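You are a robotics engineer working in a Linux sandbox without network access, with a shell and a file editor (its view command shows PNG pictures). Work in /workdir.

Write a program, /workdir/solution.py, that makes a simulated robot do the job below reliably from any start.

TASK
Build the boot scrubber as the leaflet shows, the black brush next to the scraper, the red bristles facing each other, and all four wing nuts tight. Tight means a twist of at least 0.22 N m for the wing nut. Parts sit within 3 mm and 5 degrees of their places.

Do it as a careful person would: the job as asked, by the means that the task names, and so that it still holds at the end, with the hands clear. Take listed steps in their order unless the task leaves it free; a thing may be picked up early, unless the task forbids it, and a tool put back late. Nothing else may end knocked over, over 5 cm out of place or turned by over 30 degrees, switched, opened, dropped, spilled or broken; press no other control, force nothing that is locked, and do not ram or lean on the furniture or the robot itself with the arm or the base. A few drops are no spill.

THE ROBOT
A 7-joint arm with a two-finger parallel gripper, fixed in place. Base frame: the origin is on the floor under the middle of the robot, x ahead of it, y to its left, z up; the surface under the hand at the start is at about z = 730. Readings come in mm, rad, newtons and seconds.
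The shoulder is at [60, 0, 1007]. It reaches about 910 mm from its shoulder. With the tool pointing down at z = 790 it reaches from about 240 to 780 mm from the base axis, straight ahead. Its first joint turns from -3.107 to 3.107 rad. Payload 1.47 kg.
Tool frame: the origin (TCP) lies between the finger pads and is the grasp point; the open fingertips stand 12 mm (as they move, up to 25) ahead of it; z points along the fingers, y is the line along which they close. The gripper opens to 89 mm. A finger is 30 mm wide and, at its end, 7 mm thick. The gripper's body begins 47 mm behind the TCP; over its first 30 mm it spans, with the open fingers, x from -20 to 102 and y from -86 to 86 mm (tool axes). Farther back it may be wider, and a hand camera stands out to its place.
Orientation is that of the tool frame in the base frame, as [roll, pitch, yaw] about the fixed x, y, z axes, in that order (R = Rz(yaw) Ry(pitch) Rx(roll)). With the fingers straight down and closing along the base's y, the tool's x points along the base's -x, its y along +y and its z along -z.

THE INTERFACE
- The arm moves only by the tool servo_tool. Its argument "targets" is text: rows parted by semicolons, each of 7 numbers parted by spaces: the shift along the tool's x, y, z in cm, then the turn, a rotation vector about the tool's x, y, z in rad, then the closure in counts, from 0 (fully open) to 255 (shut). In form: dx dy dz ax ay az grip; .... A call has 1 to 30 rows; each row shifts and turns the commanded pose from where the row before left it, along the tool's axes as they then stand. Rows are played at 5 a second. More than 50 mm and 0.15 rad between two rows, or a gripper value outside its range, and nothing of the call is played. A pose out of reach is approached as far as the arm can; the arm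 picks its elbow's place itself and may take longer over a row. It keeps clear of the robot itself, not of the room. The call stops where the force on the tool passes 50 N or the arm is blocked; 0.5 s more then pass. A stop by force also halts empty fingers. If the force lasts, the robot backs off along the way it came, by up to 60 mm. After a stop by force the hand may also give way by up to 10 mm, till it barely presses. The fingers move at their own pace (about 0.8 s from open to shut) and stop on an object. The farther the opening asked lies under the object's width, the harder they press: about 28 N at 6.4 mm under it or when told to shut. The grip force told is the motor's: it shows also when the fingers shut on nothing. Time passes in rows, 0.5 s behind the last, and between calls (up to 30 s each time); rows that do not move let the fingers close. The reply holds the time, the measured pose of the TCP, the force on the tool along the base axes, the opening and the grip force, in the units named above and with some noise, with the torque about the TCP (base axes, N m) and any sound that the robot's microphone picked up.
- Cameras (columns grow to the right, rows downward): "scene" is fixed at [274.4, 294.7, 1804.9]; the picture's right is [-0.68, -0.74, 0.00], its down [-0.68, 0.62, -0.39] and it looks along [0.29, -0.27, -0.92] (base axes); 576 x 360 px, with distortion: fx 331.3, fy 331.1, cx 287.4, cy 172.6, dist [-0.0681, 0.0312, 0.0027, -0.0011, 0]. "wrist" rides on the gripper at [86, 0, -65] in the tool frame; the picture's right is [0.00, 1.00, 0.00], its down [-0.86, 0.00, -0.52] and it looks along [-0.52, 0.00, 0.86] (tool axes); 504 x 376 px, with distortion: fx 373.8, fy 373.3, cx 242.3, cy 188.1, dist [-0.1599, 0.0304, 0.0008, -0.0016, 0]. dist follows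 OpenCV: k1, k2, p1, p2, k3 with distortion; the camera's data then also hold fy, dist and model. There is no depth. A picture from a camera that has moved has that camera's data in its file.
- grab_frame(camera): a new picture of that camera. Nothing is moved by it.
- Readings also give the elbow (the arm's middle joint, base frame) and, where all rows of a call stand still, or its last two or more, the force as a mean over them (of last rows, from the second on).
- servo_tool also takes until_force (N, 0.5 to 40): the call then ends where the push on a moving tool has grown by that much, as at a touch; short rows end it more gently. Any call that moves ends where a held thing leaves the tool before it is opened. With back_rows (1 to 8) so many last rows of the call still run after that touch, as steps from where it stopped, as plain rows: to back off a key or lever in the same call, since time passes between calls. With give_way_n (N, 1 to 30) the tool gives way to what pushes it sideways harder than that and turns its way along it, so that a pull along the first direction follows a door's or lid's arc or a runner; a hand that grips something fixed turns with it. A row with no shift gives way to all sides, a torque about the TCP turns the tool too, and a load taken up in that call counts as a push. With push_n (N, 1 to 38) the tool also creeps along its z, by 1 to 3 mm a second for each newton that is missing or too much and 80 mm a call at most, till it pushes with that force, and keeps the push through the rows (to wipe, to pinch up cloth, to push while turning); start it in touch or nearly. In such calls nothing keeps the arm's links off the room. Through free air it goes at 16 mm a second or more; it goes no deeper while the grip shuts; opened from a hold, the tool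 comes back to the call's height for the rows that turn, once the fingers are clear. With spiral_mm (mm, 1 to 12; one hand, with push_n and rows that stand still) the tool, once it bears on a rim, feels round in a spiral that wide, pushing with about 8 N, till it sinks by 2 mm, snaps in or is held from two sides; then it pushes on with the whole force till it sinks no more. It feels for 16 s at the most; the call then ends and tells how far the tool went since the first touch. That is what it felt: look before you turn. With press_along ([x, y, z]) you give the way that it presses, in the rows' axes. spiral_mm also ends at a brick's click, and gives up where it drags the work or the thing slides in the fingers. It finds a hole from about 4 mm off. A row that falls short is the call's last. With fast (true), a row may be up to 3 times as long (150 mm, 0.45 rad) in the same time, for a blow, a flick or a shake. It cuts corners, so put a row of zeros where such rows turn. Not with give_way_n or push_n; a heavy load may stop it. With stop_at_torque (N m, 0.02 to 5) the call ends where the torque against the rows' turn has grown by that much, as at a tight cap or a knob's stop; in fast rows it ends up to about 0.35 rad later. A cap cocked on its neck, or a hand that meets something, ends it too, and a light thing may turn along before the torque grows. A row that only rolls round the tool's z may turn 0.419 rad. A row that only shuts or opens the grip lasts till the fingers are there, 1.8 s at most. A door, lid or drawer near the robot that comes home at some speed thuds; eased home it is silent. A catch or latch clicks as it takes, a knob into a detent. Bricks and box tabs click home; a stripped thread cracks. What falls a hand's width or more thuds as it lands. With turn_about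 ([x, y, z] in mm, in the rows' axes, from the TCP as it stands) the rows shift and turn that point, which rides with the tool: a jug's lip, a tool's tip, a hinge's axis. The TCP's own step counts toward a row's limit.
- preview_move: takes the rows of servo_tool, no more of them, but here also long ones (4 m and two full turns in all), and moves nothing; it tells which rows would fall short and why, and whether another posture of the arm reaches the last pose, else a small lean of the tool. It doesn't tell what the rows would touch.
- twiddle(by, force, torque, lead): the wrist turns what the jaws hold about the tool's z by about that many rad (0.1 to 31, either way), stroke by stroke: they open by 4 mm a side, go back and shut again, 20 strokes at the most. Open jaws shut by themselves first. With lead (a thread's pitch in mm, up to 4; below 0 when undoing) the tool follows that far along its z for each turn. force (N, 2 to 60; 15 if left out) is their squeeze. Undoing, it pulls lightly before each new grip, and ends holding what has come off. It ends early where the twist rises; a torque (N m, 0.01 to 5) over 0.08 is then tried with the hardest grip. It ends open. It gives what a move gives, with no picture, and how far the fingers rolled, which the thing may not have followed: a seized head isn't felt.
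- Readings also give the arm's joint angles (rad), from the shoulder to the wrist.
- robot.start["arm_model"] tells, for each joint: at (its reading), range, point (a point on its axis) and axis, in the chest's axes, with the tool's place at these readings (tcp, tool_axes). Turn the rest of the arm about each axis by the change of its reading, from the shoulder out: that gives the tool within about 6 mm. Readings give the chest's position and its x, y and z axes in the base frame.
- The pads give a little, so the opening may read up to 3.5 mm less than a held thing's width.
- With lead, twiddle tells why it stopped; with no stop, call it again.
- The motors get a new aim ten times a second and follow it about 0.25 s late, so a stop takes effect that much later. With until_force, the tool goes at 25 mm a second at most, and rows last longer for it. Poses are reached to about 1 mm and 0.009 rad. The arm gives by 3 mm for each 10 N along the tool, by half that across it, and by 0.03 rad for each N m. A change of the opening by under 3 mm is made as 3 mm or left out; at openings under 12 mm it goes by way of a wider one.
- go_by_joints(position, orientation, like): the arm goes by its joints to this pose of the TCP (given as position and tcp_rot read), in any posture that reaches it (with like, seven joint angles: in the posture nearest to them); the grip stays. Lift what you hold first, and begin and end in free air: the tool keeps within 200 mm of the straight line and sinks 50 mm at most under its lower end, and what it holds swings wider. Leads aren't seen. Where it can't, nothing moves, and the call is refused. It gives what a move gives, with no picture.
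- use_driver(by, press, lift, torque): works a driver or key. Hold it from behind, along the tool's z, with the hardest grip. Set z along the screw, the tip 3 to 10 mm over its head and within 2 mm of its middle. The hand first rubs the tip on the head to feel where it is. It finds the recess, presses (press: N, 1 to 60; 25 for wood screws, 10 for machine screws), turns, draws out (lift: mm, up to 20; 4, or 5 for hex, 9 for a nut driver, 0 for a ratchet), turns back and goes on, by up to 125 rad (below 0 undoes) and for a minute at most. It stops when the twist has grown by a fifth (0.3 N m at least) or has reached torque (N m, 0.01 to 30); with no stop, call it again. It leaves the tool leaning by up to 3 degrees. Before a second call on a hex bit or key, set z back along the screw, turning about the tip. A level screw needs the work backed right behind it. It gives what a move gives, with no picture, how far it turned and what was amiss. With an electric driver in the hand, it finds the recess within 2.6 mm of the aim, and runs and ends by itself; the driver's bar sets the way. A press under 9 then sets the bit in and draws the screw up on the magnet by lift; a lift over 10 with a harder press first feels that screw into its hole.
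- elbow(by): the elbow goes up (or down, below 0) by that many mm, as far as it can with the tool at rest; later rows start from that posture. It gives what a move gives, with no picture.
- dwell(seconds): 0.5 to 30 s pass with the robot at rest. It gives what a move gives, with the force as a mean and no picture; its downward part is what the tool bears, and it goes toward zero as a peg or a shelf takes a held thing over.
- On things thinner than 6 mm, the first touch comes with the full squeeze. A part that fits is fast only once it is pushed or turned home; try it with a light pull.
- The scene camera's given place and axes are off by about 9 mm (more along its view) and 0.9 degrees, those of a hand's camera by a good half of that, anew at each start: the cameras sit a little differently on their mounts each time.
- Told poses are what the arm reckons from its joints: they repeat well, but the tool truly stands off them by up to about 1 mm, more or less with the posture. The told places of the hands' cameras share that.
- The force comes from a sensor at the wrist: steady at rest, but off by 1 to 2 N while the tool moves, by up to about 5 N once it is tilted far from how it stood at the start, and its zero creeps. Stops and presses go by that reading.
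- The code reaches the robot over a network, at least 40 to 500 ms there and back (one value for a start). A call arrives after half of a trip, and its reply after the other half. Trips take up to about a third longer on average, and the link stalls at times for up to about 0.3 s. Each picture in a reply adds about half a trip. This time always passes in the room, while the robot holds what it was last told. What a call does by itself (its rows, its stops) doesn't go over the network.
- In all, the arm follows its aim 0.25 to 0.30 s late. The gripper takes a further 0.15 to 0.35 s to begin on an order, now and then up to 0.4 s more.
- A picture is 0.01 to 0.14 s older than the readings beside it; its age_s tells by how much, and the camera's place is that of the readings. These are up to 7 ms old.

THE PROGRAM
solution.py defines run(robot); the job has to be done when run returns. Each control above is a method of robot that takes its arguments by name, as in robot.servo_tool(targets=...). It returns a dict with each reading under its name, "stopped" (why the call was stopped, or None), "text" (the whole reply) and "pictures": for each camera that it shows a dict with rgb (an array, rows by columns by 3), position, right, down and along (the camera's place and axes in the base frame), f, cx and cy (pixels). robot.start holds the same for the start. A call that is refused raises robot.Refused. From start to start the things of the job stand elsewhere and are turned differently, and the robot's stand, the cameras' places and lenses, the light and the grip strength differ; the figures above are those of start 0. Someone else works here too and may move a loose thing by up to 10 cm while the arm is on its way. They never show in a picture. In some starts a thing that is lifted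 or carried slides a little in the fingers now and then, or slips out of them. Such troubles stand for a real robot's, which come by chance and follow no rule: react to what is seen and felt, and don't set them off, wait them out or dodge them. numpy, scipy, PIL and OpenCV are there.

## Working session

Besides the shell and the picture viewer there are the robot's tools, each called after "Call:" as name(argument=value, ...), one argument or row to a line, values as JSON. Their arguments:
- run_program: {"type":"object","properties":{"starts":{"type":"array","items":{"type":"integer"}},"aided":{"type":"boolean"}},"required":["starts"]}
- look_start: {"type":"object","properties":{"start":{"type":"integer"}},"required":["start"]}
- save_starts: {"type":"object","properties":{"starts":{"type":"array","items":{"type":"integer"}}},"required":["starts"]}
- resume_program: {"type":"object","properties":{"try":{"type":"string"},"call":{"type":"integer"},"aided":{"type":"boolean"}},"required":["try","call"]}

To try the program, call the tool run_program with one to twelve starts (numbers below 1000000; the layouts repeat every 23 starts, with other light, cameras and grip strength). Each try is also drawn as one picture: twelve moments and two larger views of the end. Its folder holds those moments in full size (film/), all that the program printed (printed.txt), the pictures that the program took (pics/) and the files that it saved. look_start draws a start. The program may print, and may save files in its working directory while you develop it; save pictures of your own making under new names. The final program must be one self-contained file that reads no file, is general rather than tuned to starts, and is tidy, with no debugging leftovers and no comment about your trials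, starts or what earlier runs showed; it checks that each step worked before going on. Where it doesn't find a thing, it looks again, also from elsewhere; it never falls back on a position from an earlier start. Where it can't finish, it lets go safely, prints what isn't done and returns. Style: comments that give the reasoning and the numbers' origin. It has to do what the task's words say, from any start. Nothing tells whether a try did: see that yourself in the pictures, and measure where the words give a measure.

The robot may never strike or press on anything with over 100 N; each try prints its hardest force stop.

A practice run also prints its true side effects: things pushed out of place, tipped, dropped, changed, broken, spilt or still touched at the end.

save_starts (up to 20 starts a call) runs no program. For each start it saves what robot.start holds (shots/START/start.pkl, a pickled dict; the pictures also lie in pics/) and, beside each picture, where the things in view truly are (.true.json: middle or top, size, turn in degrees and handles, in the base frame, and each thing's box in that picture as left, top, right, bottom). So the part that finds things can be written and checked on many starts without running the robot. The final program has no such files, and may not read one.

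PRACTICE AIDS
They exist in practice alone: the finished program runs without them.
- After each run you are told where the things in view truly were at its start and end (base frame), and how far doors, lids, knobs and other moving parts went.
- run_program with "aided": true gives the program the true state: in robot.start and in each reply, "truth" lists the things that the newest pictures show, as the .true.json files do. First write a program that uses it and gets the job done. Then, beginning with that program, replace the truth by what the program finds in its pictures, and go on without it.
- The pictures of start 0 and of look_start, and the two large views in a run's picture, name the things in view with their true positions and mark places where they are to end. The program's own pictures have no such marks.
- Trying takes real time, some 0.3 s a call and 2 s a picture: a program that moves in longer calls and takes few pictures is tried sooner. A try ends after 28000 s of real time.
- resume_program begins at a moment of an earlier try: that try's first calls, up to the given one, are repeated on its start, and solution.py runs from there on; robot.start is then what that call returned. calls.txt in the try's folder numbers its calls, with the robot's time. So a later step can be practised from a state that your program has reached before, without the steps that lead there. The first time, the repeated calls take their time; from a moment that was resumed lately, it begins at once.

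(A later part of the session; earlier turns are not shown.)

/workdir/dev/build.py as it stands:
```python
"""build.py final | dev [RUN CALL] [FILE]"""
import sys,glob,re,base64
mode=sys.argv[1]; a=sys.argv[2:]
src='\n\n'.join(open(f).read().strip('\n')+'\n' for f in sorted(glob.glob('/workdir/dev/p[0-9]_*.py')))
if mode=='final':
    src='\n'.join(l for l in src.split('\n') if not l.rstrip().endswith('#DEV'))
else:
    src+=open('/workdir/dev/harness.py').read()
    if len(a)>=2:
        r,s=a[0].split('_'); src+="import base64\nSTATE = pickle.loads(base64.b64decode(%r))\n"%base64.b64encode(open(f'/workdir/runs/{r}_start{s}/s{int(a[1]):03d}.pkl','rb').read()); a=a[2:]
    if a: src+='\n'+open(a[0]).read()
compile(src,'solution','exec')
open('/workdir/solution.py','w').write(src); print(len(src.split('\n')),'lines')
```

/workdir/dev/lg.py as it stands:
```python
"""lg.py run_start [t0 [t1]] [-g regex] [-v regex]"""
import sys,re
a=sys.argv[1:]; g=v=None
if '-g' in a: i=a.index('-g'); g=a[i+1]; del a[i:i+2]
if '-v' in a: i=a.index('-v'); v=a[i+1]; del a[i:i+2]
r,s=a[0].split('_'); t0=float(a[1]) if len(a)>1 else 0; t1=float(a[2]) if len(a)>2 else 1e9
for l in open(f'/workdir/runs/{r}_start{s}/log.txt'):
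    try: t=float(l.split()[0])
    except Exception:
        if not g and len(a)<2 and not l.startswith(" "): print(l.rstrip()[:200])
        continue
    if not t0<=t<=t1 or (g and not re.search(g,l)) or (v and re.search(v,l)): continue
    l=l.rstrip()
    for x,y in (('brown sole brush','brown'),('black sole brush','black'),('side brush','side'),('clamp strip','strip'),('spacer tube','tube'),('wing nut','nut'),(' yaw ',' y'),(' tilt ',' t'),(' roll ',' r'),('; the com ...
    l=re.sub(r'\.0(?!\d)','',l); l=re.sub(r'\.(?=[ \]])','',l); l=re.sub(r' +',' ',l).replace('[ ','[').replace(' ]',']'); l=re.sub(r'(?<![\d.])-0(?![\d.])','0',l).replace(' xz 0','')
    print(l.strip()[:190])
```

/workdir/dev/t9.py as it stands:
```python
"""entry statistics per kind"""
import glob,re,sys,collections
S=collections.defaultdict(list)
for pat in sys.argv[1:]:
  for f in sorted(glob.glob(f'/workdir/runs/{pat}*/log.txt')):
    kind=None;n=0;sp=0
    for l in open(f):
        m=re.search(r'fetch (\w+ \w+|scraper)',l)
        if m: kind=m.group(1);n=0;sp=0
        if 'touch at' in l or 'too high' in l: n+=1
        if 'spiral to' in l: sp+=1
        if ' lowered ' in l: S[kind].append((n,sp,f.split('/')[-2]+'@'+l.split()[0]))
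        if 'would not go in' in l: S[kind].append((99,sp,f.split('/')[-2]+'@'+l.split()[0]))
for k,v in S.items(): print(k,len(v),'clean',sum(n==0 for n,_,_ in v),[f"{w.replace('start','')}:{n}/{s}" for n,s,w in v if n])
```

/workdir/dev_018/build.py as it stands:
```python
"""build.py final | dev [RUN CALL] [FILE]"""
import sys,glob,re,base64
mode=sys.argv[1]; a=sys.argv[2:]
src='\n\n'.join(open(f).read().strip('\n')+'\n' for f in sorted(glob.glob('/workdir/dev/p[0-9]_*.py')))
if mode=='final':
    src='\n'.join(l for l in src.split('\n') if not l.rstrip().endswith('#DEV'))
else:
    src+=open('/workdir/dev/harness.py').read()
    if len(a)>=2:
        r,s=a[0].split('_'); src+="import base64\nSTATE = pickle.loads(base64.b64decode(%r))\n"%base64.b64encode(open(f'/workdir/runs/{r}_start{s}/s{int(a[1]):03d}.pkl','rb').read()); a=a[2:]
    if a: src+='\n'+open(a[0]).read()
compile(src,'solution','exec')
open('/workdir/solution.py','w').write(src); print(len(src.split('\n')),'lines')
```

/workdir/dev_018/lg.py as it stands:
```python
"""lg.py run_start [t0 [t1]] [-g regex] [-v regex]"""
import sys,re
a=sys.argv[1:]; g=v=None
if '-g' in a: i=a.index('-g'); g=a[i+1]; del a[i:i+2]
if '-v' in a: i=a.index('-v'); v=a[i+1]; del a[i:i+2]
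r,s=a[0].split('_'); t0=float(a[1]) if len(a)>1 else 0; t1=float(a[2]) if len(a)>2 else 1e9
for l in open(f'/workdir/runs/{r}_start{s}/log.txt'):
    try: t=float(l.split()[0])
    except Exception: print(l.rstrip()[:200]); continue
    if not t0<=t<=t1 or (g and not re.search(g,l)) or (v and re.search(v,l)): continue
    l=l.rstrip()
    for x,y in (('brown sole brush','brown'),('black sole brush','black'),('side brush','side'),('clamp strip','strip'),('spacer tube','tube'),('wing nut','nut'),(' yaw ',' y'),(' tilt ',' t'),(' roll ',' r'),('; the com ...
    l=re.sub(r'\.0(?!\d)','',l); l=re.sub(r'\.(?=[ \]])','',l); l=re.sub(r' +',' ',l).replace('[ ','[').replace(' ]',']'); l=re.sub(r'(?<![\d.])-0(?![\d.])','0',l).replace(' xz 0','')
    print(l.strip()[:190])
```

```bash
cd /workdir/dev; cat p4_*.py
```

```text
# ----------------------------------------------------------------------------------------
# Finding things
# ----------------------------------------------------------------------------------------
CELL = 2.0    # mm a cell, in the maps that are searched from above
FLAT, LOOSE = np.array([10, 10, 0.3, 0.2, 0.2, 10]), np.array([10, 10, 6, 12, 12, 15])
GRIPPED = np.array([0.6, 0.15, 0.25, 0.15, 0.3, 0.15])    # in the tool's axes: the pads leave little free
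ROUGH_PLATE_HEIGHT = 748.0    # the table is at about 730, the board is 11 thick and the plate stands 7 high
# A true fit's contrast is mostly 0.7 to 1, a false one's under 0.6; what was found once is believed more readily.
CONVINCING, STILL_THERE = 0.68, 0.5
COMPASS = np.array([X, -X, Y, -Y])


def colour_balance(view):
    """Channel gains that give the board, the largest warm surface in view, its usual colour."""
    colours = view.raw[::4, ::4].reshape(-1, 3) + 1
    colours = colours[colours.mean(1) > 0.6 * np.median(colours)]
    warmth = colours[:, 0] / colours[:, 1]
    warm = colours[warmth > np.mean(np.percentile(warmth, (10, 80)))]
    return np.array([150, 122, 89]) / np.median(warm, 0)


def uncovered(view, bodies, margin=5):
    """A mask of the pixels that none of the bodies covers."""
    mask = np.ones(view.raw.shape[:2], np.uint8)
    for solid, T in bodies:
        points = carry(T, np.vstack([solid.corners, solid.points[::4]]))
        points = points[(points - view.eye) @ view.camera[:3, 2] > 15]
        if len(points):
            cv2.fillConvexPoly(mask, cv2.convexHull(view.project(points).clip(-3000, 3000).astype(np.int32)), 0)
    return cv2.erode(mask, np.ones((2 * margin + 1,) * 2)).astype(np.float32)


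def evidence(view, material, mask, points):
    """The material's score at points in space, and whether they can be seen at all."""
    pixels = view.project(points)
    ahead = (points - view.eye) @ view.camera[:3, 2] > 20
    return view.sample(view.score[material], pixels), view.sample(mask, pixels) * view.within(pixels) * ahead


def patches(view, material, mask, size, frame, bounds, cell=CELL, least=0.3):
    """Strength and pose (best first) of the rectangles of a material that show in the plane z = 0 of `frame`."""
    xs, ys = (np.arange(low, high, cell) for low, high in bounds)
    if min(len(xs), len(ys)) < 10:
        return []
    grid = np.stack(np.meshgrid(xs, ys, [0.0]), -1)[:, :, 0]
    score, seen = (np.float32(a) for a in evidence(view, material, mask, carry(frame, grid)))
    if (score * seen).sum() * cell ** 2 < 0.3 * size[0] * size[1]:
        return []
    if material == "brass":
        score = cv2.morphologyEx(score, cv2.MORPH_CLOSE, np.ones((5, 5)))    # fills a nut's bore
    half = int((np.hypot(*size) / 2 + 8) / cell) + 1
    u, v = np.meshgrid(*[np.arange(-half, half + 1) * cell] * 2)
    best, best_yaw = np.full(score.shape, -1.0), np.zeros(score.shape)
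    for yaw in np.arange(0, 180, 30 if size[0] < 50 else 5 if size[1] > 10 else 3):
        c, s = np.cos(np.radians(yaw)), np.sin(np.radians(yaw))
        out = np.maximum(abs(u * c + v * s) - size[0] / 2, abs(v * c - u * s) - size[1] / 2)
        inside, around = np.float32(out <= 0), np.float32((out > 4) & (out < 8 + cell))
        response = (cv2.filter2D((score + np.minimum(score, 1) - 1) * seen, -1, inside / inside.sum(), borderType=cv2.BORDER_CONSTANT)
                    - cv2.filter2D(score * seen, -1, around / around.sum(), borderType=cv2.BORDER_CONSTANT))
        best_yaw[response > best] = yaw
        best = np.maximum(best, response)
    found = []
    while best.max() > least and len(found) < 8:
        peak = np.unravel_index(best.argmax(), best.shape)
        place = pose(grid[peak]) @ turn(Z, best_yaw[peak])
        found.append((best[peak], frame @ place))
        local = abs(carry(inverse(place), grid))
        best[(local[..., 0] < 0.8 * size[0]) & (local[..., 1] < max(size[1], 14))] = -1
    return found


class Scene:
    """What is known of the base and the parts."""

    def __init__(self, base):
        self.base, self.board, self.parts, self.last_seen = base, base, [], {}

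    def ground(self, points):
        """The height of the plate, board or table under each point."""
        on_plate = (abs(carry(inverse(self.base), points)[..., :2]) < (115, 118)).all(-1)
        x, y, _ = carry(inverse(self.board), points).T
        on_board = (BOARD_X[0] < x) & (x < BOARD_X[1]) & (BOARD_Y[0] < y) & (y < BOARD_Y[1])
        return self.board[2, 3] + np.where(on_plate, 0, np.where(on_board, BOARD_TOP, TABLE_TOP))

    def loose(self, kind):
        return [part for part in self.parts if part.kind is kind and not part.built_in]

    def slack_nuts(self):
        return [part for part in self.parts if part.kind is NUT and part.built_in and not part.tight]

    def missing(self, kind):
        return kind.count - sum(part.kind is kind for part in self.parts)

    def standing(self, but=None):
        return ([(solid, self.base) for solid in BASE_POSTS] + [(solid, self.board) for solid in BOARD_POSTS]
                + [body for part in self.parts if part is not but for body in part.bodies])

    def blockers(self, kind, T, views, but=None):
        """For each view, what may hide a part of this kind near pose T."""
        return [in_the_way(view, carry(T, kind.middle), kind.radius + 15,
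                           self.standing(but) + finger_bodies(view.tool, view.opening)) for view in views]

    def mask(self, view, but=None):
        others = [body for part in self.parts if part is not but for body in part.bodies]
        return uncovered(view, others + finger_bodies(view.tool, view.opening))

    def silhouette_guesses(self, kind, spot, views, but):
        """The poses of a small part whose shadows best cover its colour near `spot`, in all views."""
        cell, side, slack = 1.5, 30, 9
        steps = (np.arange(side + 2 * slack) - slack - side // 2 + 0.5) * cell
        turned = np.array([rest[:3, :3] for rest in kind.rests])
        total, sights = 0, []
        for view in views:
            sight = unit(spot - view.eye)
            across = unit(np.cross(sight, X))
            axes = np.array([across, np.cross(sight, across)])
            plane = spot + steps[:, None, None] * axes[0] + steps[None, :, None] * axes[1]
            score, seen = evidence(view, kind.colour, self.mask(view, but), plane)
            low, high = np.percentile(score * seen, (30, 97))
            votes = np.clip(2 * (score - low) / max(high - low, 0.7) - 1, -1, 1) * seen
            windows = np.lib.stride_tricks.sliding_window_view(np.float32(votes), (side, side))
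            index = ((axes @ turned) @ kind.filling.T / cell + side // 2).astype(int).clip(0, side - 1)
            shadows = np.zeros((len(turned), side * side), np.float32)
            np.put_along_axis(shadows, index[:, 0] * side + index[:, 1], 1, 1)
            gain = shadows @ windows.reshape(-1, side * side).T
            total = total + gain.max(1)
            if seen.mean() > 0.4:
                sights.append((axes, (np.array(np.divmod(gain.argmax(1), 2 * slack + 1)).T - slack) * cell))
        guesses = []
        for k in {0, *np.argsort(-total)[:8 if kind is NUT else 3]}:    # upright is always worth a try
            # It lies on each line of sight, and (with a fifth of the weight) touches the ground.
            height = self.ground(spot) - ((kind.corners - kind.middle) @ turned[k][2]).min() - spot[2]
            offset = np.linalg.lstsq(np.vstack([axes for axes, _ in sights] + [0.2 * Z]),
                                     np.concatenate([found[k] for _, found in sights] + [[0.2 * height]]), rcond=None)[0]
            guesses.append(pose(spot + offset, turned[k]) @ pose(-kind.middle))
        return guesses

    def settled(self, kind, T, lever):
        """The pose in which a long part lies lowest across a step, with its weight acting `lever` off its middle."""
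        (x0, y0, _), (x1, y1, _) = kind.solids[0].corners[[0, -1]]
        underside = np.array([(x, y, 0) for x in np.linspace(x0, x1, 25) for y in np.linspace(y0, y1, 40)])
        for _ in range(4):
            points, middle = carry(T, underside), carry(T, kind.solids[0].middle)
            rise, dx, dy = linprog([1, *lever[:2]], -np.c_[np.ones(len(points)), (points - middle)[:, :2]],
                                   points[:, 2] - self.ground(points), bounds=[(None, None), (-0.3, 0.3), (-0.3, 0.3)]).x
            T = pose(middle + rise * Z, rotation_of((dy, -dx, 0))) @ pose(-middle) @ T
        return T

    def resting_poses(self, kind, T):
        """The ways in which a part seen near pose T can truly rest: level, or leaning on the board's edge."""
        axis = T[:3, 2]
        if kind is NUT and axis[2] < 0.96:
            return []
        level = unit(axis * (1, 1, 0)) if kind is TUBE and abs(axis[2]) < 0.7 else Z * np.sign(axis[2])
        T = pose(carry(T, kind.middle), rotation_of(swing(axis, level)) @ T[:3, :3]) @ pose(-kind.middle)
        corners, middle = carry(T, kind.corners), carry(T, kind.middle)
        floors = set(self.ground(middle + 6 * COMPASS)) | ({self.board[2, 3] + SUPPORT_TOP} if kind is STRIP else set())
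        poses = [shift(z=floor - corners[:, 2].min()) @ T for floor in floors]
        if kind in (BROWN, BLACK, SIDE, STRIP) and np.ptp(self.ground(corners)) > 0:
            for leaning in [self.settled(kind, poses[0], 5 * way) for way in COMPASS]:
                if all(np.abs(leaning - other)[2, :3].max() > 0.03 for other in poses):
                    poses.append(leaning)
        return poses

    def clearance(self, kind, T):
        """How far a pose floats over the ground; below 0 if it is sunk into it."""
        corners = carry(T, kind.corners)
        return (corners[:, 2] - np.min([self.ground(corners + 2 * way) for way in COMPASS], 0)).min()

    def grounded(self, kind, T, eye):
        """One view hardly tells distance: the pose slid along the line of sight till it touches the ground."""
        sight = unit(carry(T, kind.middle) - eye)
        for _ in range(3):
            T = pose(-sight * self.clearance(kind, T) / sight[2]) @ T
        return T

    def best_fit(self, kind, guesses, views, but=None):
        """The pose that explains the views best, and its contrast. A true resting pose counts as the likelier."""
        blockers = self.blockers(kind, guesses[0], views, but)

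        def rated(T, spread, reaches):
            T = fit(kind.features, T, views, blockers, spread, pose(carry(T, kind.features[0].solids[0].middle)), reaches)
            value, length = contrast(kind.features, T, views, blockers)
            return value * min(1, length / kind.ample), T

        def best(ratings):
            return sorted(ratings, key=lambda rating: -rating[0])

        if kind.small:
            rough = best(rated(T, LOOSE if kind is NUT else FLAT, (4, 2)) for T in guesses)
            free = best(rated(T, LOOSE, (2, 1, 0.6)) for _, T in rough[:3 if kind is NUT else 1])[0]
            landed = self.grounded(kind, free[1], views[0].eye)
            resting = best(rated(T, FLAT, (3, 1.5, 0.6)) for T in self.resting_poses(kind, landed) or [landed])[0]
            enough = free[0] - 0.04 if self.clearance(kind, free[1]) > -1.5 else 0
        else:
            # Stray bristles can draw a wide search off a guess that was good, so a narrow one is made as well.
            resting = best(rated(T, FLAT, reaches) for T in guesses for reaches in ((10, 5, 2), (2, 1)))[0]
            for _ in range(3):    # where it leans, its place and its lean depend on each other
                poses = self.resting_poses(kind, resting[1])
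                resting = best(rated(T, FLAT, reaches) for T in poses for reaches in ((6, 3, 1.5, 0.6), (1.5, 0.6)))[0]
                if len(poses) == 1:
                    break
            free = rated(resting[1], LOOSE, (10, 6, 4, 2, 1))
            enough = min(free[0] - 0.12, 0.6)
        value, T = resting if resting[0] >= enough else free
        return T, value

    def over_base(self, T, view):
        """What may hide the plate's outline if the base is at pose T."""
        built = [(solid, T @ inverse(self.base) @ part.T) for part in self.parts if part.built_in for solid in part.kind.solids]
        return built + view.load + finger_bodies(view.tool, view.opening)

    def base_has_moved(self, view):
        value, length = contrast([PLATE_OUTLINE], self.base, [view], [self.over_base(self.base, view)])
        return length > 50 and value < 0.3    # 5 mm off its place it scores under 0.1

    def follow_base(self, views):
        """The base stands loose on the board. If it has been shifted, what is built in has gone with it."""
        def rated(T):
            blockers = [self.over_base(T, view) for view in views]
            T = fit([PLATE_OUTLINE], T, views, blockers, FLAT * (2, 2, 0.1, 0.1, 0.1, 1), T, (20, 10, 5, 2, 1, 0.6))
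            return contrast([PLATE_OUTLINE], T, views, blockers)[0], T

        others = [placed(T, (*T[:2, 3], self.base[2, 3])) for T in plates_in(views[0])[:2]]
        value, T = max(map(rated, [self.base] + others), key=lambda rating: rating[0])
        self.base_rating = value, step_between(self.base, T)  #DEV
        if value > STILL_THERE and np.linalg.norm(carry(T, PLATE.corners) - carry(self.base, PLATE.corners), axis=1).max() > 1:
            for part in self.parts:
                part.T = T @ inverse(self.base) @ part.T if part.built_in else part.T
            self.base = T

    def follow_nut(self, nut, views):
        """Measure how high on its stud a nut is, and how it is turned. False if it is not there."""
        blockers = self.blockers(NUT, nut.T, views, nut)
        guesses = [pose((*nut.T[:2, 3], self.base[2, 3] + z)) @ turn(Z, yaw)
                   for z in np.linspace(NUT_SEAT, THREAD_START, 4) for yaw in range(0, 180, 15)]
        guesses.sort(key=lambda T: -contrast(NUT.features, T, views, blockers)[0])
        fits = [fit(NUT.features, T, views, blockers, np.array([0.3, 0.3, 3, 0.2, 0.2, 15]), T, (3, 1.5, 0.6)) for T in guesses[:4]]
        value, T = max(((contrast(NUT.features[:1], T, views, blockers)[0], T) for T in fits), key=lambda rating: rating[0])
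        nut.T, nut.value = placed(turn(Z, heading(T)), (*nut.T[:2, 3], max(T[2, 3], self.base[2, 3] + NUT_SEAT))), value
        return value > STILL_THERE

    def confirm(self, part, views):
        """Measure a known part anew; False if it is no longer there."""
        kind = part.kind
        guesses = self.silhouette_guesses(kind, part.middle, views, part) if kind.small else []
        T, value = self.best_fit(kind, guesses + [part.T], views, part)
        # It may have been moved between the pictures, so the last one must not speak against it.
        newest, length = contrast(kind.features, T, views[-1:], self.blockers(kind, T, views[-1:], part))
        part.value = np.round([value, newest], 2).tolist()  #DEV
        if value < STILL_THERE or newest < 0.25 and length > 0.6 * kind.ample:
            return False
        part.T = T
        return True

    def showing(self, point, views, but=None):
        """The (at most three) nearest of the views that show a point."""
        clear = [view for view in views if view.within(view.project(point), 12) and not hidden(
            view, point[None], in_the_way(view, point, 0, self.standing(but) + finger_bodies(view.tool, view.opening)), 0.95)]
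        return sorted(clear, key=lambda view: np.linalg.norm(view.eye - point))[:3]

    def forget_what_has_gone(self, views):
        for part in [part for part in self.parts if not part.built_in]:
            kind, seen_in = part.kind, self.showing(part.middle, views, part)
            value, length = contrast(kind.features, part.T, seen_in, self.blockers(kind, part.T, seen_in, part))
            if length > 0.85 * kind.ample and value < STILL_THERE and not self.confirm(part, seen_in):
                self.forget(part)

    def forget(self, part):
        self.parts.remove(part)
        self.last_seen[part.kind] = part.middle

    def seeds(self, kind, view):
        """Where the view has patches of the kind's colour, with their strengths."""
        length, width, height = kind.patch
        frame = self.board @ shift(z=BOARD_TOP + height - (5 if kind.small else 0))
        seen = carry(inverse(frame), view.at_height(view.size * np.array([(0, 0), (1, 0), (0, 1), (1, 1)]), frame[2, 3]))
        bounds = np.clip([seen.min(0)[:2], seen.max(0)[:2]], (-380, -620), (260, 620)).T
        found = patches(view, kind.colour, self.mask(view), (length, width), frame, bounds)
        for _, seed in found:
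            seed[:3, 3] = view.at_height(view.project(seed[:3, 3]), self.ground(seed[:3, 3]) + height)[0]
        return [(strength, seed, view) for strength, seed in found]

    def search(self, views, least=CONVINCING):
        """Add the parts that the views show and that are not known yet."""
        for kind in filter(self.missing, KINDS):
            for _, seed, view in sorted((s for view in views for s in self.seeds(kind, view)), key=lambda s: -s[0])[:24]:
                spot = seed[:3, 3]
                if not self.missing(kind) or self.occupied(spot):
                    continue
                seen_in = self.showing(spot, views) or [view]
                guesses = (self.silhouette_guesses(kind, spot, seen_in, None) if kind.small else
                           [seed @ shift(z=-kind.patch[2]) @ rest for rest in kind.rests])
                T, value = self.best_fit(kind, guesses, seen_in)
                if value > least and not self.occupied(carry(T, kind.middle)):
                    self.parts.append(Part(kind, T))
                    self.parts[-1].value = value  #DEV

    def occupied(self, point):
        return any(solid.gap(carry(inverse(T), [point]))[0] < 5
                   for solid, T in [b for part in self.parts for b in part.bodies] + [(LEAFLET, self.board)])


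def plates_in(view):
    """Where the green plate may be, best first. The kit is laid out with the scraper's end towards the robot."""
    frame = shift(z=ROUGH_PLATE_HEIGHT)
    seen = view.at_height(view.size * np.array([(0, 0), (1, 0), (0, 1), (1, 1)]), ROUGH_PLATE_HEIGHT)[:, :2]
    found = patches(view, "green", uncovered(view, finger_bodies(view.tool, view.opening)), (234, 234), frame,
                    np.array([seen.min(0), seen.max(0)]).T, cell=4.0, least=0.4)
    return [placed(turn(Z, (heading(T) + 45) % 90 - 45), T[:3, 3]) for _, T in found]


def calibrate(views, base):
    """The camera's place on the gripper and the base's pose, from the outlines of the fingers and the plate."""
    spread = np.r_[5, 5, 5, np.radians([1, 1, 1]), 15, 15, 8, np.radians([0.1, 0.1, 5])]
    step = np.zeros(12)

    def base_for(x):
        for view in views:
            view.mount = nudged(STATED_MOUNT, x[:6])
        return nudged(base, x[6:])

    for reach in (12, 8, 4, 2, 1, 0.6, 0.6):
        T = base_for(step)
        plates = [Edges(view, PLATE_OUTLINE, T, finger_bodies(view.tool, view.opening), 1.5 * reach) for view in views]
        fingers = [(Edges(view, FINGER_FRONTS[side], frame, finger_bodies(view.tool, view.opening)[1 - side::2], reach), frame)
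                   for view in views for side, frame in enumerate(finger_frames(view.tool, view.opening))]

        def misfit(x):
            moved = base_for(x)
            return np.concatenate([0.6 * e.misfit(moved) for e in plates] + [e.misfit(frame) for e, frame in fingers])

        step = robust_steps(misfit, step, spread)
    base = base_for(step)
    return views[0].mount, base


def pose_in_hand(kind, held, view):
    """A held part's pose in the tool frame, measured anew; None if it is not as expected, and no slide explains that."""
    fingers, pads = [finger_bodies(view.tool, view.opening)], shift(z=fingertip(view.opening) - 5)
    down = view.tool[:3, :3].T @ -Z * (1, 0, 1)
    expected = contrast(kind.features_in_hand[:1], view.tool @ held, [view], fingers)[1]
    view.rating = expected,  #DEV
    if expected < 12:    # too little of it shows to tell anything
        return held

    def rated(slide, pitch):
        guess = view.tool @ pose(slide * down) @ pads @ turn(Y, pitch) @ inverse(pads) @ held
        spread = GRIPPED * (2.5 if kind in (SIDE, STRIP) else 1, 1, 3 if slide else 1, 1, 10 if pitch else 1, 1)
        T = fit(kind.features_in_hand, guess, [view], fingers, spread, view.tool @ pads, (3, 2, 1, 0.6))
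        value, length = contrast(kind.features_in_hand[:1], T, [view], fingers)
        return value * min(1, length / (0.7 * expected)) - 0.06 * bool(slide) - 0.005 * slide, inverse(view.tool) @ T

    # Its weight may draw it down the pads, and may pivot it on them; the simplest explanation that fits is taken.
    for pitches, least in (((0,), STILL_THERE), ((-6, 6, -15, 15), CONVINCING)):
        value, T = max((rated(slide, pitch) for slide in (0, 2.5, 5, 7.5, 10) for pitch in pitches), key=lambda rating: rating[0])
        view.rating += value,  #DEV
        if value > least:
            return T
    return None
```

```bash
cd /workdir/dev; python3 lg.py 020_74 | tail -n 75 | cut -c1-230; sed -n '180,215p' ../runs/020_start74/trace.txt | cut -c1-260
```

```text
256 plan final y30 t0 r0 w 20 38 cost 0 -> [751.9 33.4 748.8] y-4 t0 r0
260.1 grip 19.2 off [-0.4 -0.1 0.1] f [0 0.4 0.1]
264.6 in hand 33 [-1 1.3 -0.1] [62 0.71] w 19.2 tube [747.3 33.7 878.8] y-30 t0 | [749 34 879] y-124 t0
275.2 lowered [-0.1 0 1.3] drop 0.28 f [0 0.3 0]
278.2 seated? (34 (0.5479562282562256 114) array([0 -0.4 0]))
278.2 fetch tube [576.8 257.4 759.9] y-1 t0 call 153
280.8 seen 35 tube [576.8 257.3 759.8] y1 t0 [1 1] | [578 257 759] y92 t0
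285.6 seen 36 tube [576.8 257.2 759.8] y-2 t0 [0.96 0.93] | [578 257 759] y92 t0
285.6 plan final y30 t10 r0 w 20 38 cost 10 -> [752.3 -150.6 748.8] y-13 t10 r0
289.6 grip 19.2 off [-0.2 0.2 -0.1] f [0 0.2 0.5]
293.8 in hand 37 [0 0.1 0] [66 0.64] w 19.2 tube [752.3 -148.6 880] y-45 t0 | [753 -149 879] y49 t0
304.4 lowered [-0.5 0.2 3.3] drop 2.41 f [0.1 0.2 0.1]
307.1 seated? (38 (0.9517210721969604 112) array([-0.3 -0.6 0]))
307.1 fetch side [696.7 195.8 759] y-180 t0 call 170
311.3 seen 39 side [696.8 195.4 758.8] y-180 t0 [0.89 0.89] | [698 195 758] y-90 t0
311.3 plan final y0 t0 r0 w 57 75 cost 0 -> [683.9 33.2 784.8] y0 t0 r0
316.8 grip 57.2 off [-0.2 -0.2 0.6] f [-0.8 -0.6 2.5]
320.8 in hand 40 [0.2 0.1 -0.1] [48 0.92] w 57.2 side [684.1 20.2 878] y-180 t0 | [685 20 877] y-90 t0
328.8 lowered [0.4 0.1 0.5] drop -0.05 f [0 0.2 -1.2]
335.6 pressed 0 0.59 f [-0.5 0.6 1.1]
335.6 fetch side [696.5 287.1 758.9] y180 t0 call 186
342.6 seen 41 side [696.1 287.3 758.9] y-180 t0 [0.9 0.9] | [698 287 758] y-90 t0
342.6 plan final y-180 t0 r0 w 57 75 cost 0 -> [684.3 -150.8 784.8] y0 t0 r0
347.8 grip 56.7 off [-0.8 -0.5 0.1] f [-0.4 0.2 0.3]
353.2 in hand 42 [-0.6 0.1 -0.1] [42 0.87] w 56.7 side [683.5 -137.5 879.2] y0 t0 | [684 -138 878] y90 t1
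360.5 lowered [0.3 -0.8 28.8] drop -0.12 f [1.6 -0.1 -1.3] stopped
364.9 astray [0.2 11.9 1.9] [-4.5 12.4 4.4] 2 {} False
367.5 astray [0 12.2 0] [-1 0.9 0.1] 10 {'until_force': 10} True
367.5 pressed 0 -0.56 f [-1 0.9 0.1]
367.5 fetch strip [696.9 113.7 752.6] y0 t0 call 203
369.3 astray [0.4 11.5 0] [0.1 0.4 -1] 2 {} False
372.2 not confirmed 43 strip [696.9 113.7 752.6] y0 t0 [0.09 0.09] | [698 113 751] y-90 t0
372.2 TROUBLE it is not where it was
374.4 fetch strip [697.2 -230.9 752.6] y0 t0 call 208
378.3 not confirmed 44 strip [697.2 -230.9 752.6] y0 t0 [0.07 0.07] | [698 -231 753] y-90 t1
378.3 TROUBLE it is not where it was
387.8 found strip [696.8 -232.2 752] y0 t0 0.96 | [698 -231 751] y-90 t0
387.8 found strip [697.9 119.3 743.2] y0 t0 0.95 | [698 113 751] y-90 t0
387.8 fetch strip [697.9 119.3 743.2] y0 t0 call 218
387.8 TROUBLE the hand cannot get at it
387.8 fetch strip [696.8 -232.2 752] y0 t0 call 218
394.5 not confirmed 48 strip [696.8 -232.2 752] y0 t0 [0.09 0.09] | [698 -231 753] y-89 t2
394.5 TROUBLE it is not where it was
396.6 fetch strip [697.9 119.3 743.2] y0 t0 call 222
405.3 not confirmed 50 strip [697.9 119.3 743.2] y0 t0 [0.47 0.8] | [698 113 751] y-90 t0
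405.3 found strip [696.6 113.1 752] y0 t0 0.8 | [698 113 751] y-90 t0
405.3 TROUBLE it is not where it was
405.3 fetch strip [696.6 113.1 752] y0 t0 call 227
415.5 seen 51 strip [696.4 113 752.2] y0 t0 [0.77 0.77] | [698 113 751] y-90 t0
415.5 plan final y-180 t0 r-8 w 28 46 cost 32 -> [683.8 33.2 818.8] y0 t0 r-8
420.7 grip 28.1 off [0 0.3 -0.2] f [0.3 0.1 0.2]
426.6 in hand 52 [-0.3 0.2 -0.2] [186 0.93] w 28.1 strip [683.3 33.2 873.7] y-179 t0 | [684 33 874] y90 t0
433 lowered [0.2 0 5.9] drop 5.34 f [-0.1 0.5 -0.6]
439.3 pressed 0 0.15 f [-0.7 0.1 1.4]
446.6 found strip [698 -237.5 743.2] y1 t0 0.93 | [698 -232 751] y-89 t0
446.6 fetch strip [698 -237.5 743.2] y1 t0 call 250
446.6 TROUBLE the hand cannot get at it
446.6 fetch strip [698 -237.5 743.2] y1 t0 call 250
456.2 seen 57 strip [696.7 -231.5 751.8] y1 t0 [0.98 0.98] | [698 -232 751] y-89 t0
461.5 seen 58 strip [696.6 -231.5 751.9] y1 t0 [0.9 0.81] | [698 -232 751] y-89 t0
461.5 plan final y-179 t0 r8 w 28 46 cost 32 -> [684.2 -150.8 818.8] y0 t0 r8
466.4 grip 28.1 off [-0.1 0.2 0.1] f [0.3 0.4 0.3]
472.3 in hand 59 [-0.4 0.1 -0.1] [182 0.58] w 28.1 strip [683.6 -151.1 874.5] y-180 t0 | [685 -151 875] y90 t0
478.6 lowered [0 -0.7 7] drop 5.73 f [0 0.4 -0.7]
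485.6 pressed 0 -12.12 f [0.4 0.2 0]
485.6 TROUBLE it does not sit in its place
497.1 base checked 0.92 [-0.1 0.1 0 0 0 0]
497.1 fetch strip [684.3 -151.5 827.3] y-180 t0 call 279
502.9 not confirmed 64 strip [684.3 -151.5 827.3] y-180 t0 [0.09 0] | [684 -151 785] y90 t0
502.9 TROUBLE it is not where it was
734.6 Traceback (most recent call last):
7 * len(seats) + 5 f"a {kind.name} could not be built in")
<run_path>.GiveUp: no loose clamp strip was found

734.6 end 1233.01
231 418.7 servo_tool 6 {'until_force': 6} [697.7, 116.3, 770.3] f [0.0, 0.2, 0.0] t [-0.04, 0.02, 0.0] w 46.0 0.1 q [0.19, 0.86, 0.05, 1.34, -0.21, 0.98, -2.8]  []
232 420.7 servo_tool 1 {} [697.7, 116.3, 770.4] f [0.3, 0.1, 0.2] t [-0.07, 0.02, 0.0] w 28.1 26.0 q [0.19, 0.86, 0.05, 1.34, -0.21, 0.98, -2.8]  []
233 422.6 servo_tool 5 {} [697.5, 116.2, 893.1] f [0.3, 0.4, -1.2] t [-0.06, 0.05, -0.01] w 28.1 25.8 q [0.2, 0.71, 0.05, 1.23, -0.18, 1.23, -2.84]  []
234 426.6 go_by_joints  {} [685.0, 31.0, 892.1] f [0.1, 0.3, -0.8] t [-0.04, 0.03, 0.0] w 28.1 25.8 q [0.0, 0.6, 0.0, 1.43, 0.16, 1.12, -0.07]  []
236 428.0 servo_tool 1 {} [685.7, 30.4, 870.8] f [0.0, 0.2, -1.0] t [-0.04, 0.02, -0.01] w 28.1 26.2 q [0.0, 0.62, 0.0, 1.46, 0.16, 1.06, -0.07]  []
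237 429.2 servo_tool 3 {'until_force': 5} [686.0, 30.4, 858.5] f [0.0, 0.1, -1.0] t [-0.02, 0.0, 0.0] w 28.1 26.3 q [0.0, 0.63, 0.0, 1.47, 0.16, 1.04, -0.08]  []
238 431.9 servo_tool 10 {'until_force': 3} [685.9, 30.8, 849.6] f [0.1, 0.3, -0.7] t [-0.05, 0.01, 0.0] w 28.1 25.9 q [0.0, 0.64, 0.0, 1.48, 0.16, 1.02, -0.08]  []
239 433.0 servo_tool 2 {'until_force': 14} [685.8, 31.0, 844.8] f [-0.1, 0.5, -0.6] t [-0.09, 0.0, 0.0] w 28.1 25.4 q [0.0, 0.65, 0.0, 1.49, 0.16, 1.01, -0.08]  []
240 434.0 servo_tool 1 {} [685.8, 31.0, 844.9] f [0.2, 0.2, 0.3] t [-0.03, 0.04, 0.0] w 36.9 0.1 q [0.0, 0.65, 0.0, 1.49, 0.16, 1.01, -0.08]  []
241 435.1 servo_tool 1 {} [685.8, 30.2, 867.0] f [0.3, 0.5, 0.1] t [-0.07, 0.05, 0.01] w 36.9 0.1 q [0.0, 0.62, 0.0, 1.47, 0.16, 1.06, -0.07]  []
242 436.7 servo_tool 2 {} [685.3, 30.1, 857.9] f [-0.2, 0.1, 0.2] t [-0.01, -0.02, 0.0] w 0.0 20.3 q [0.0, 0.63, 0.0, 1.48, 0.16, 1.03, -0.08]  []
243 439.3 servo_tool 10 {'until_force': 10} [685.8, 29.9, 845.8] f [-0.7, 0.1, 1.4] t [0.0, 0.05, 0.01] w 0.0 21.1 q [0.0, 0.65, 0.0, 1.49, 0.16, 1.0, -0.08] stopped in row 10: the force on the tool changed by as much as was ask []
244 440.4 servo_tool 2 {} [685.1, 30.5, 892.5] f [0.3, 0.4, -0.1] t [-0.05, 0.05, 0.01] w 71.5 0.2 q [0.0, 0.59, 0.0, 1.44, 0.16, 1.1, -0.06]  []
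245 442.1 go_by_joints  {} [668.3, 115.7, 948.2] f [0.5, 0.0, 0.6] t [-0.01, 0.09, 0.0] w 88.9 0.0 q [0.18, 0.22, 0.01, 2.05, -0.01, 0.32, 0.01]  []
247 444.0 servo_tool 4 {} [693.5, 214.6, 948.4] f [0.1, 0.3, 0.6] t [-0.05, 0.03, -0.02] w 88.9 0.1 q [0.28, 0.37, 0.05, 1.83, -0.06, 0.4, 0.05]  []
249 446.6 go_by_joints  {} [693.3, -53.4, 949.2] f [0.3, 0.4, 0.3] t [-0.06, 0.05, -0.04] w 88.9 0.1 q [-0.08, 0.27, -0.01, 1.98, -0.01, 0.35, 0.01]  []
251 451.0 go_by_joints  {} [687.1, -245.5, 897.8] f [0.0, 0.3, 0.3] t [-0.04, 0.01, -0.02] w 88.9 0.0 q [-0.5, 0.64, 0.02, 1.42, 0.48, 0.96, -1.43]  []
253 452.1 servo_tool 1 {} [686.8, -245.0, 908.9] f [0.1, 0.3, 0.4] t [-0.05, 0.02, -0.02] w 88.9 0.0 q [-0.5, 0.63, 0.01, 1.41, 0.47, 0.98, -1.42]  []
254 456.2 go_by_joints  {} [698.2, -222.2, 909.6] f [0.3, 0.3, 0.0] t [-0.05, 0.05, -0.02] w 88.9 0.0 q [-0.2, 0.64, -0.03, 1.39, -0.46, 0.99, 1.41]  []
256 460.0 go_by_joints  {} [695.8, -233.0, 892.9] f [0.2, 0.2, 0.1] t [-0.01, 0.04, 0.01] w 88.9 0.1 q [-0.38, 0.91, -0.04, 0.89, 0.16, 1.4, 2.69]  []
257 461.5 servo_tool 4 {} [697.9, -234.1, 799.1] f [-0.1, 0.4, -0.1] t [-0.05, 0.0, 0.0] w 46.0 0.0 q [-0.37, 1.0, -0.05, 1.01, 0.18, 1.2, 2.66]  []
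259 465.1 servo_tool 6 {'until_force': 6} [698.0, -233.5, 770.1] f [0.1, 0.3, 0.3] t [-0.04, 0.03, 0.0] w 46.3 0.1 q [-0.36, 1.02, -0.05, 1.05, 0.19, 1.13, 2.65]  []
260 466.4 servo_tool 1 {} [697.7, -233.5, 769.7] f [0.3, 0.4, 0.3] t [-0.04, 0.08, 0.0] w 28.1 25.8 q [-0.36, 1.02, -0.05, 1.05, 0.19, 1.13, 2.65]  []
261 468.3 servo_tool 5 {} [697.9, -233.5, 892.9] f [0.0, 0.5, -0.3] t [-0.07, 0.01, 0.0] w 28.1 26.2 q [-0.36, 0.91, -0.07, 0.89, 0.18, 1.39, 2.68]  []
262 472.3 go_by_joints  {} [685.0, -147.8, 892.9] f [0.3, 0.4, -0.9] t [-0.05, 0.05, 0.0] w 28.1 25.9 q [-0.2, 0.64, 0.02, 1.37, -0.16, 1.11, -0.12]  []
264 473.8 servo_tool 1 {} [686.7, -148.0, 871.9] f [0.8, 0.1, -0.3] t [-0.01, 0.11, -0.02] w 28.1 25.6 q [-0.2, 0.66, 0.01, 1.4, -0.17, 1.06, -0.11]  []
265 475.0 servo_tool 3 {'until_force': 5} [686.0, -148.1, 858.5] f [0.3, 0.3, -1.0] t [-0.03, 0.05, 0.0] w 28.1 25.8 q [-0.2, 0.67, 0.01, 1.41, -0.17, 1.03, -0.1]  []
266 477.7 servo_tool 10 {'until_force': 3} [685.6, -148.1, 849.2] f [0.2, 0.4, -0.8] t [-0.05, 0.05, 0.0] w 28.1 25.7 q [-0.2, 0.68, 0.01, 1.42, -0.17, 1.01, -0.1]  []
267 478.6 servo_tool 1 {'until_force': 14} [685.7, -148.5, 845.4] f [0.0, 0.4, -0.7] t [-0.05, 0.02, 0.01] w 28.1 26.1 q [-0.2, 0.69, 0.01, 1.43, -0.17, 1.0, -0.1]  []
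268 479.6 servo_tool 1 {} [685.8, -148.5, 845.7] f [0.1, 0.1, 0.1] t [-0.01, 0.03, 0.0] w 36.9 0.1 q [-0.2, 0.69, 0.01, 1.43, -0.17, 1.0, -0.1]  []
269 481.3 servo_tool 1 {} [685.4, -147.4, 866.4] f [0.1, 0.4, 0.1] t [-0.05, 0.04, 0.0] w 36.9 0.0 q [-0.2, 0.66, 0.01, 1.41, -0.17, 1.05, -0.1]  []
270 482.9 servo_tool 2 {} [685.5, -147.4, 857.5] f [0.1, 0.3, 0.0] t [-0.05, 0.04, 0.0] w 0.0 21.0 q [-0.2, 0.67, 0.01, 1.42, -0.17, 1.03, -0.1]  []
271 485.6 servo_tool 10 {'until_force': 10} [685.4, -147.7, 833.5] f [0.4, 0.2, 0.0] t [-0.04, 0.07, 0.0] w 0.0 21.0 q [-0.2, 0.7, 0.01, 1.44, -0.17, 0.98, -0.09]  []
272 486.6 servo_tool 1 {} [685.4, -147.7, 833.5] f [0.3, 0.4, 0.3] t [-0.06, 0.06, 0.0] w 9.9 0.0 q [-0.2, 0.7, 0.01, 1.44, -0.17, 0.98, -0.09]  []
273 487.9 servo_tool 3 {} [685.3, -148.2, 892.8] f [0.1, 0.2, 0.2] t [-0.02, 0.04, 0.0] w 9.9 0.1 q [-0.2, 0.64, 0.01, 1.37, -0.16, 1.11, -0.12]  []
274 489.4 go_by_joints  {} [668.0, -56.0, 987.2] f [0.2, -0.4, 0.5] t [0.06, 0.05, 0.02] w 9.9 0.1 q [-0.1, 0.18, 0.01, 1.92, 0.0, 0.61, 0.0]  []
```

```bash
cd /workdir/dev; python3 t9.py 020; python3 lg.py 020_89 | cut -c1-200 | head -20; for s in 70 75 78 81; do echo == $s; python3 lg.py 020_$s -g 'TROUBLE|SOUND|end|refused|not confirmed|DOUBT' | cut -c1-200; done
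```

```text
brown sole 18 clean 16 ['020_72@130.6:1/1', '020_81@95.8:1/0']
black sole 9 clean 9 []
scraper 9 clean 8 ['020_74@188.2:1/0']
spacer tube 36 clean 35 ['020_75@298.7:1/0']
side brush 18 clean 18 []
clamp strip 18 clean 18 []
wing nut 27 clean 25 ['020_72@849.6:1/0', '020_78@495.5:1/0']
0 TROUBLE no clear way was found
0 TROUBLE no clear way was found
0 TROUBLE no clear way was found
0 Traceback (most recent call last):
<run_path>.GiveUp: the base was not found

0 end 0.69
== 70
191.7 TROUBLE a move was stopped (row 5: the held thing left the tool)
237.8 not confirmed 27 tube [463.4 172.6 748.2] y-2 t0 [0.5 0] | [451 231 748] y-105 t0
237.8 TROUBLE it is not where it was
571.1 in hand 61 DOUBT [0 0 0] [106 0.35 0.26] w 13.6 nut [446.5 -38.8 868.9] y79 t89 xz 17 | [451 -38 869] y58 t92
1094.2 swing refused [435.7 -304.6 970.8] y28 t75 r0 [-0.71 0.5 -0.1 1.38 0.05 1.27 1.5] [-1.17 0.18 0 2.21 1.34 1.44 -2.39]
1276.9 TROUBLE the nut did not get tight
1332 end 2162.5
== 75
136.7 in hand 18 DOUBT [0 0 0] [] w 34.4 black [373.4 -220.1 881.6] y153 t0 | [375 -222 881] y-28 t11
639.8 in hand 56 DOUBT [0 0 0] [102 0.15 0.31] w 15.2 nut [448 -139.8 870] y61 t91 xz -17 | [450 -143 869] y88 t99
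832.3 in hand 65 DOUBT [0 0 0] [124 0.31 0.38] w 19.2 nut [448.3 -219.8 869.7] y60 t90 | [451 -218 869] y70 t92
1031.4 in hand 74 DOUBT [0 0 0] [108 0.29 0.35] w 14.4 nut [449.5 -259.5 870.3] y60 t91 | [456 -258 870] y29 t93
1311.5 end 2130.01
== 78
130.1 in hand 18 DOUBT [0 0 0] [] w 34.1 black [403.7 -87.2 879.4] y-7 t0 | [403 -88 874] y-7 t11
783 in hand 62 DOUBT [0 0 0] [112 0.37 0.49] w 31.2 nut [448.8 -187.6 868.8] y63 t91 xz 1 | [448 -189 869] y84 t94
971.7 swing refused [438.4 -234.6 971.3] y33 t75 r0 [-0.66 0.11 -0.1 1.91 0.01 1.12 1.44] [-1.09 0.07 0 2.35 1.32 1.44 -2.42]
997.5 not confirmed 73 nut [445.4 -228.7 740.5] y124 t0 [0.33 0.1] | [445 -231 740] y123 t0
997.5 TROUBLE it is not where it was
1029 in hand 78 DOUBT [0 0 0] [42 0.35 0.37] w 3.6 nut [745.8 83.1 871.6] y-90 t0 | [745 83 872] y-90 t0
1195.9 TROUBLE the nut did not get tight
1235.2 end 2129.67
== 81
124.2 in hand 17 DOUBT [0 0 0] [] w 33.9 black [374.6 -320.1 881] y132 t0 | [373 -319 874] y-48 t12
195.3 not confirmed 24 tube [513.3 -8.8 759.4] y-3 t0 [0.5 0] | [530 -32 759] y-121 t0
195.3 TROUBLE it is not where it was
727.7 TROUBLE a move was stopped (row 8: the held thing left the tool)
745.7 in hand 65 DOUBT [0 0 0] [118 0.37 0.34] w 18.3 nut [449.5 -280.4 869.9] y-134 t88 xz 20 | [450 -280 870] y62 t94
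783.1 swing refused [511.4 -206.2 1019.4] y-25 t25 r0 [-0.83 0.09 -0.06 2.22 1.48 1.32 -2.28] [-0.43 -0.23 0 2.29 0 0.64 0]
1093.5 TROUBLE the nut did not get tight
1127.9 end 1908.37
```

```bash
cd /workdir/dev; python3 lg.py 020_70 1235 1335 | cut -c1-200; echo; python3 lg.py 020_81 1050 1130 | cut -c1-200; grep -n "^19[4-9] \|^20[0-4] " ../runs/020_start74/trace.txt | cut -c1-300
```

```text
1236 twist 0.35 0.13 w 3.6 26.1 f [-2 -1.9 0]
1237.3 twist 0.46 0.26 w 3.6 26.1 f [-3.7 -1 1.3]
1238.7 twist 0.52 0.33 w 4 25.8 f [-3.9 -1.2 1.7]
1240.1 twist 0.57 0.39 w 4 25.4 f [-2.1 -0.7 1.1]
1240.1 tight z 0
1246.4 nut seen 86 nut [615.6 32.9 833] y145 t0 1 z 1.43 | [617 33 831] y145 t0
1254.4 pinch 0 0.67 -0.05 w 3.6 25.7
1255.8 twist 0.77 0.45 w 4 25.6 f [1 -0.2 0.4]
1255.8 tight z 0
1261.1 nut seen 87 nut [751.5 -151.2 836.6] y133 t0 1 z 5.08 | [752 -151 831] y133 t0
1271.4 stroke 0.59 1.01 z 5.08 f [-0.5 0 0.3] tz 40 w 10.4 stopped
1275.2 pinch 0 0.77 0 w 0 22
1275.2 NOT TIGHT z 5.07
1276.9 TROUBLE the nut did not get tight
1288.8 base checked 0.85 [-0.7 0 0 0 0 -0.1]
1292.3 nut seen 91 nut [751.5 -151.2 833.5] y121 t0 1 z 2 | [752 -151 831] y121 t0
1299 pinch 0 0.81 -0.02 w 3.6 25.5
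1300.3 twist 0.9 0.66 w 4.4 25.3 f [-0.3 -0.5 0.4]
1300.3 tight z 0
1306.2 nut seen 92 nut [615.5 -151.1 834.5] y124 t0 1 z 2.93 | [616 -151 831] y124 t0
1314.1 pinch 0 0.69 0.11 w 3.6 26
1315.5 twist 0.79 0.61 w 4 25.8 f [-2.5 0.8 1.5]
1315.5 tight z 0
1320.5 nut seen 93 nut [751.6 32.8 834] y147 t0 0.99 z 2.52 | [753 33 831] y147 t0
1329 pinch 0 0.62 0.02 w 3.6 25.8
1330.4 twist 0.72 0.43 w 4 25.8 f [-1.7 -0.2 0.8]
1330.4 tight z 0
1332 end 2162.5

1054.5 nut seen 77 nut [618 32.2 833] y142 t0 1 z 1.36 | [617 33 831] y142 t0
1061.5 pinch 0 0.72 -0.04 w 3.5 25.7
1062.9 twist 0.82 0.49 w 4.1 25.4 f [1.2 -0.3 -0.2]
1062.9 tight z 0
1067.6 nut seen 78 nut [754 32.5 835.2] y143 t0 0.97 z 3.51 | [753 33 831] y-37 t0
1074.9 pinch 0 0.69 -0.11 w 3.5 25.3
1076.1 twist 0.79 0.49 w 4.1 25.7 f [-0.1 -0.3 0.1]
1076.1 tight z 0
1081.2 nut seen 79 nut [618.4 -151.8 836.3] y130 t0 1 z 4.64 | [617 -151 831] y-50 t0
1089.5 stroke 0.6 0.98 z 4.64 f [-0.6 1.3 -0.9] tz 28 w 9.6 stopped
1092 pinch 0 0.74 0.03 w 0 23
1092 NOT TIGHT z 4.63
1093.5 TROUBLE the nut did not get tight
1103.5 base checked 0.87 [-0.5 0.2 0 0 0 -0.1]
1106.6 nut seen 83 nut [618.4 -151.8 835.2] y119 t0 1 z 3.55 | [617 -151 831] y-61 t0
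1112.2 pinch 0 0.8 0.13 w 3.5 25.6
1113.4 twist 0.89 0.71 w 4.9 26.2 f [0.7 -0.6 -0.1]
1113.4 tight z 0
1118 nut seen 84 nut [754.4 -151.5 835.2] y158 t0 0.98 z 3.53 | [753 -151 831] y-22 t0
1125.4 pinch 0 0.16 0.02 w 3.5 26.1
1126.5 twist 0.26 0.52 w 4.1 25.6 f [-3.5 -1.9 1.2]
1126.5 tight z 0
1127.9 end 1908.37
153:194 353.2 go_by_joints  {} [684.7, -137.4, 894.1] f [0.1, 0.3, -1.2] t [-0.04, 0.03, -0.01] w 56.7 25.3 q [-0.23, 0.65, 0.01, 1.34, -0.01, 1.15, -0.22]  []
154:196 354.4 servo_tool 1 {} [685.3, -137.4, 883.4] f [0.2, 0.2, -0.9] t [-0.02, 0.03, -0.01] w 56.7 25.9 q [-0.22, 0.66, 0.01, 1.35, -0.01, 1.13, -0.22]  []
155:197 355.6 servo_tool 3 {'until_force': 5} [685.1, -137.5, 870.5] f [-0.2, 0.3, -1.2] t [-0.04, -0.01, 0.0] w 56.7 25.8 q [-0.22, 0.67, 0.01, 1.37, -0.01, 1.1, -0.22]  []
156:198 358.3 servo_tool 10 {'until_force': 3} [685.2, -137.6, 861.4] f [0.2, 0.3, -1.3] t [-0.03, 0.04, -0.01] w 56.7 25.8 q [-0.22, 0.68, 0.01, 1.38, -0.01, 1.08, -0.22]  []
157:199 360.5 servo_tool 11 {'until_force': 14} [685.7, -138.0, 845.8] f [1.6, -0.1, -1.3] t [-0.05, -0.17, -0.01] w 56.7 25.7 q [-0.22, 0.7, 0.01, 1.4, -0.01, 1.04, -0.22] stopped in row 8: the force on the tool changed by as much as was aske []
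158:200 361.8 servo_tool 1 {} [684.9, -137.5, 846.0] f [0.2, 0.3, 0.2] t [-0.04, 0.04, -0.01] w 65.3 0.2 q [-0.22, 0.7, 0.01, 1.4, -0.01, 1.04, -0.22]  []
159:201 362.6 servo_tool 1 {} [685.6, -137.1, 856.6] f [0.3, 0.3, -0.1] t [-0.04, 0.05, -0.01] w 65.3 0.1 q [-0.22, 0.69, 0.01, 1.39, -0.01, 1.07, -0.21]  []
160:202 364.9 servo_tool 2 {} [685.7, -138.6, 855.9] f [-4.5, 12.4, 4.4] t [0.32, 0.04, -0.31] w 57.2 25.7 q [-0.24, 0.69, 0.02, 1.38, 0.01, 1.07, -0.23]  []
161:203 367.5 servo_tool 10 {'until_force': 10} [685.5, -138.3, 841.4] f [-1.0, 0.9, 0.1] t [-0.02, -0.04, -0.05] w 57.2 25.6 q [-0.23, 0.71, 0.02, 1.4, 0.0, 1.04, -0.23] stopped in row 10: the force on the tool changed by as much as was ask []
162:204 369.3 servo_tool 2 {} [685.9, -139.0, 886.1] f [0.1, 0.4, -1.0] t [-0.04, 0.01, -0.01] w 57.2 25.8 q [-0.23, 0.66, 0.02, 1.34, 0.0, 1.14, -0.23]  []
```

```bash
cd /workdir/dev; cat > x1.py <<'EOF'
def run(robot):
    def show(tag, r): print(tag, r['position'], r['tcp_rot'], 'f', r['wrist_force'], 't', r['wrist_torque'], 'w', r['grip_width'], r['stopped'], [ (t['centre'], t['tilt']) for t in (r.get('truth') or []) if 'side' in t['name']])
    print(list(robot.start.keys()))
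    show('start', robot.start)
    r = robot.grab_frame(camera='wrist'); print([ (t['centre'], t['tilt'], t['yaw']) for t in r['truth'] if 'side' in t['name'] or 'tube' in t['name']])
    still = '; '.join(['0 0 0 0 0 0 255']*6)
    r = robot.servo_tool(targets=still, push_n=10); show('push10', r)
    r = robot.servo_tool(targets=still, push_n=10); show('push10', r)
    r = robot.servo_tool(targets=still, push_n=10, give_way_n=2); show('push10 giveway', r)
    r = robot.servo_tool(targets=still, push_n=20); show('push20', r)
    r = robot.grab_frame(camera='wrist'); print([ (t['centre'], t['tilt'], t['yaw']) for t in r['truth'] if 'side' in t['name'] or 'tube' in t['name']])
EOF
python3 build.py dev x1.py; head -5 ../runs/020_start74/calls.txt | cut -c1-200; grep -n "^ *199\b" ../runs/020_start74/calls.txt | cut -c1-300; ls ../runs | tail -3
```

```text
2097 lines
1 3.6 s go_by_joints
2 3.7 s grab_frame
3 6.8 s go_by_joints
4 7.0 s grab_frame
5 12.0 s go_by_joints
199:199 360.5 s servo_tool
020_start80
020_start81
020_start89
```

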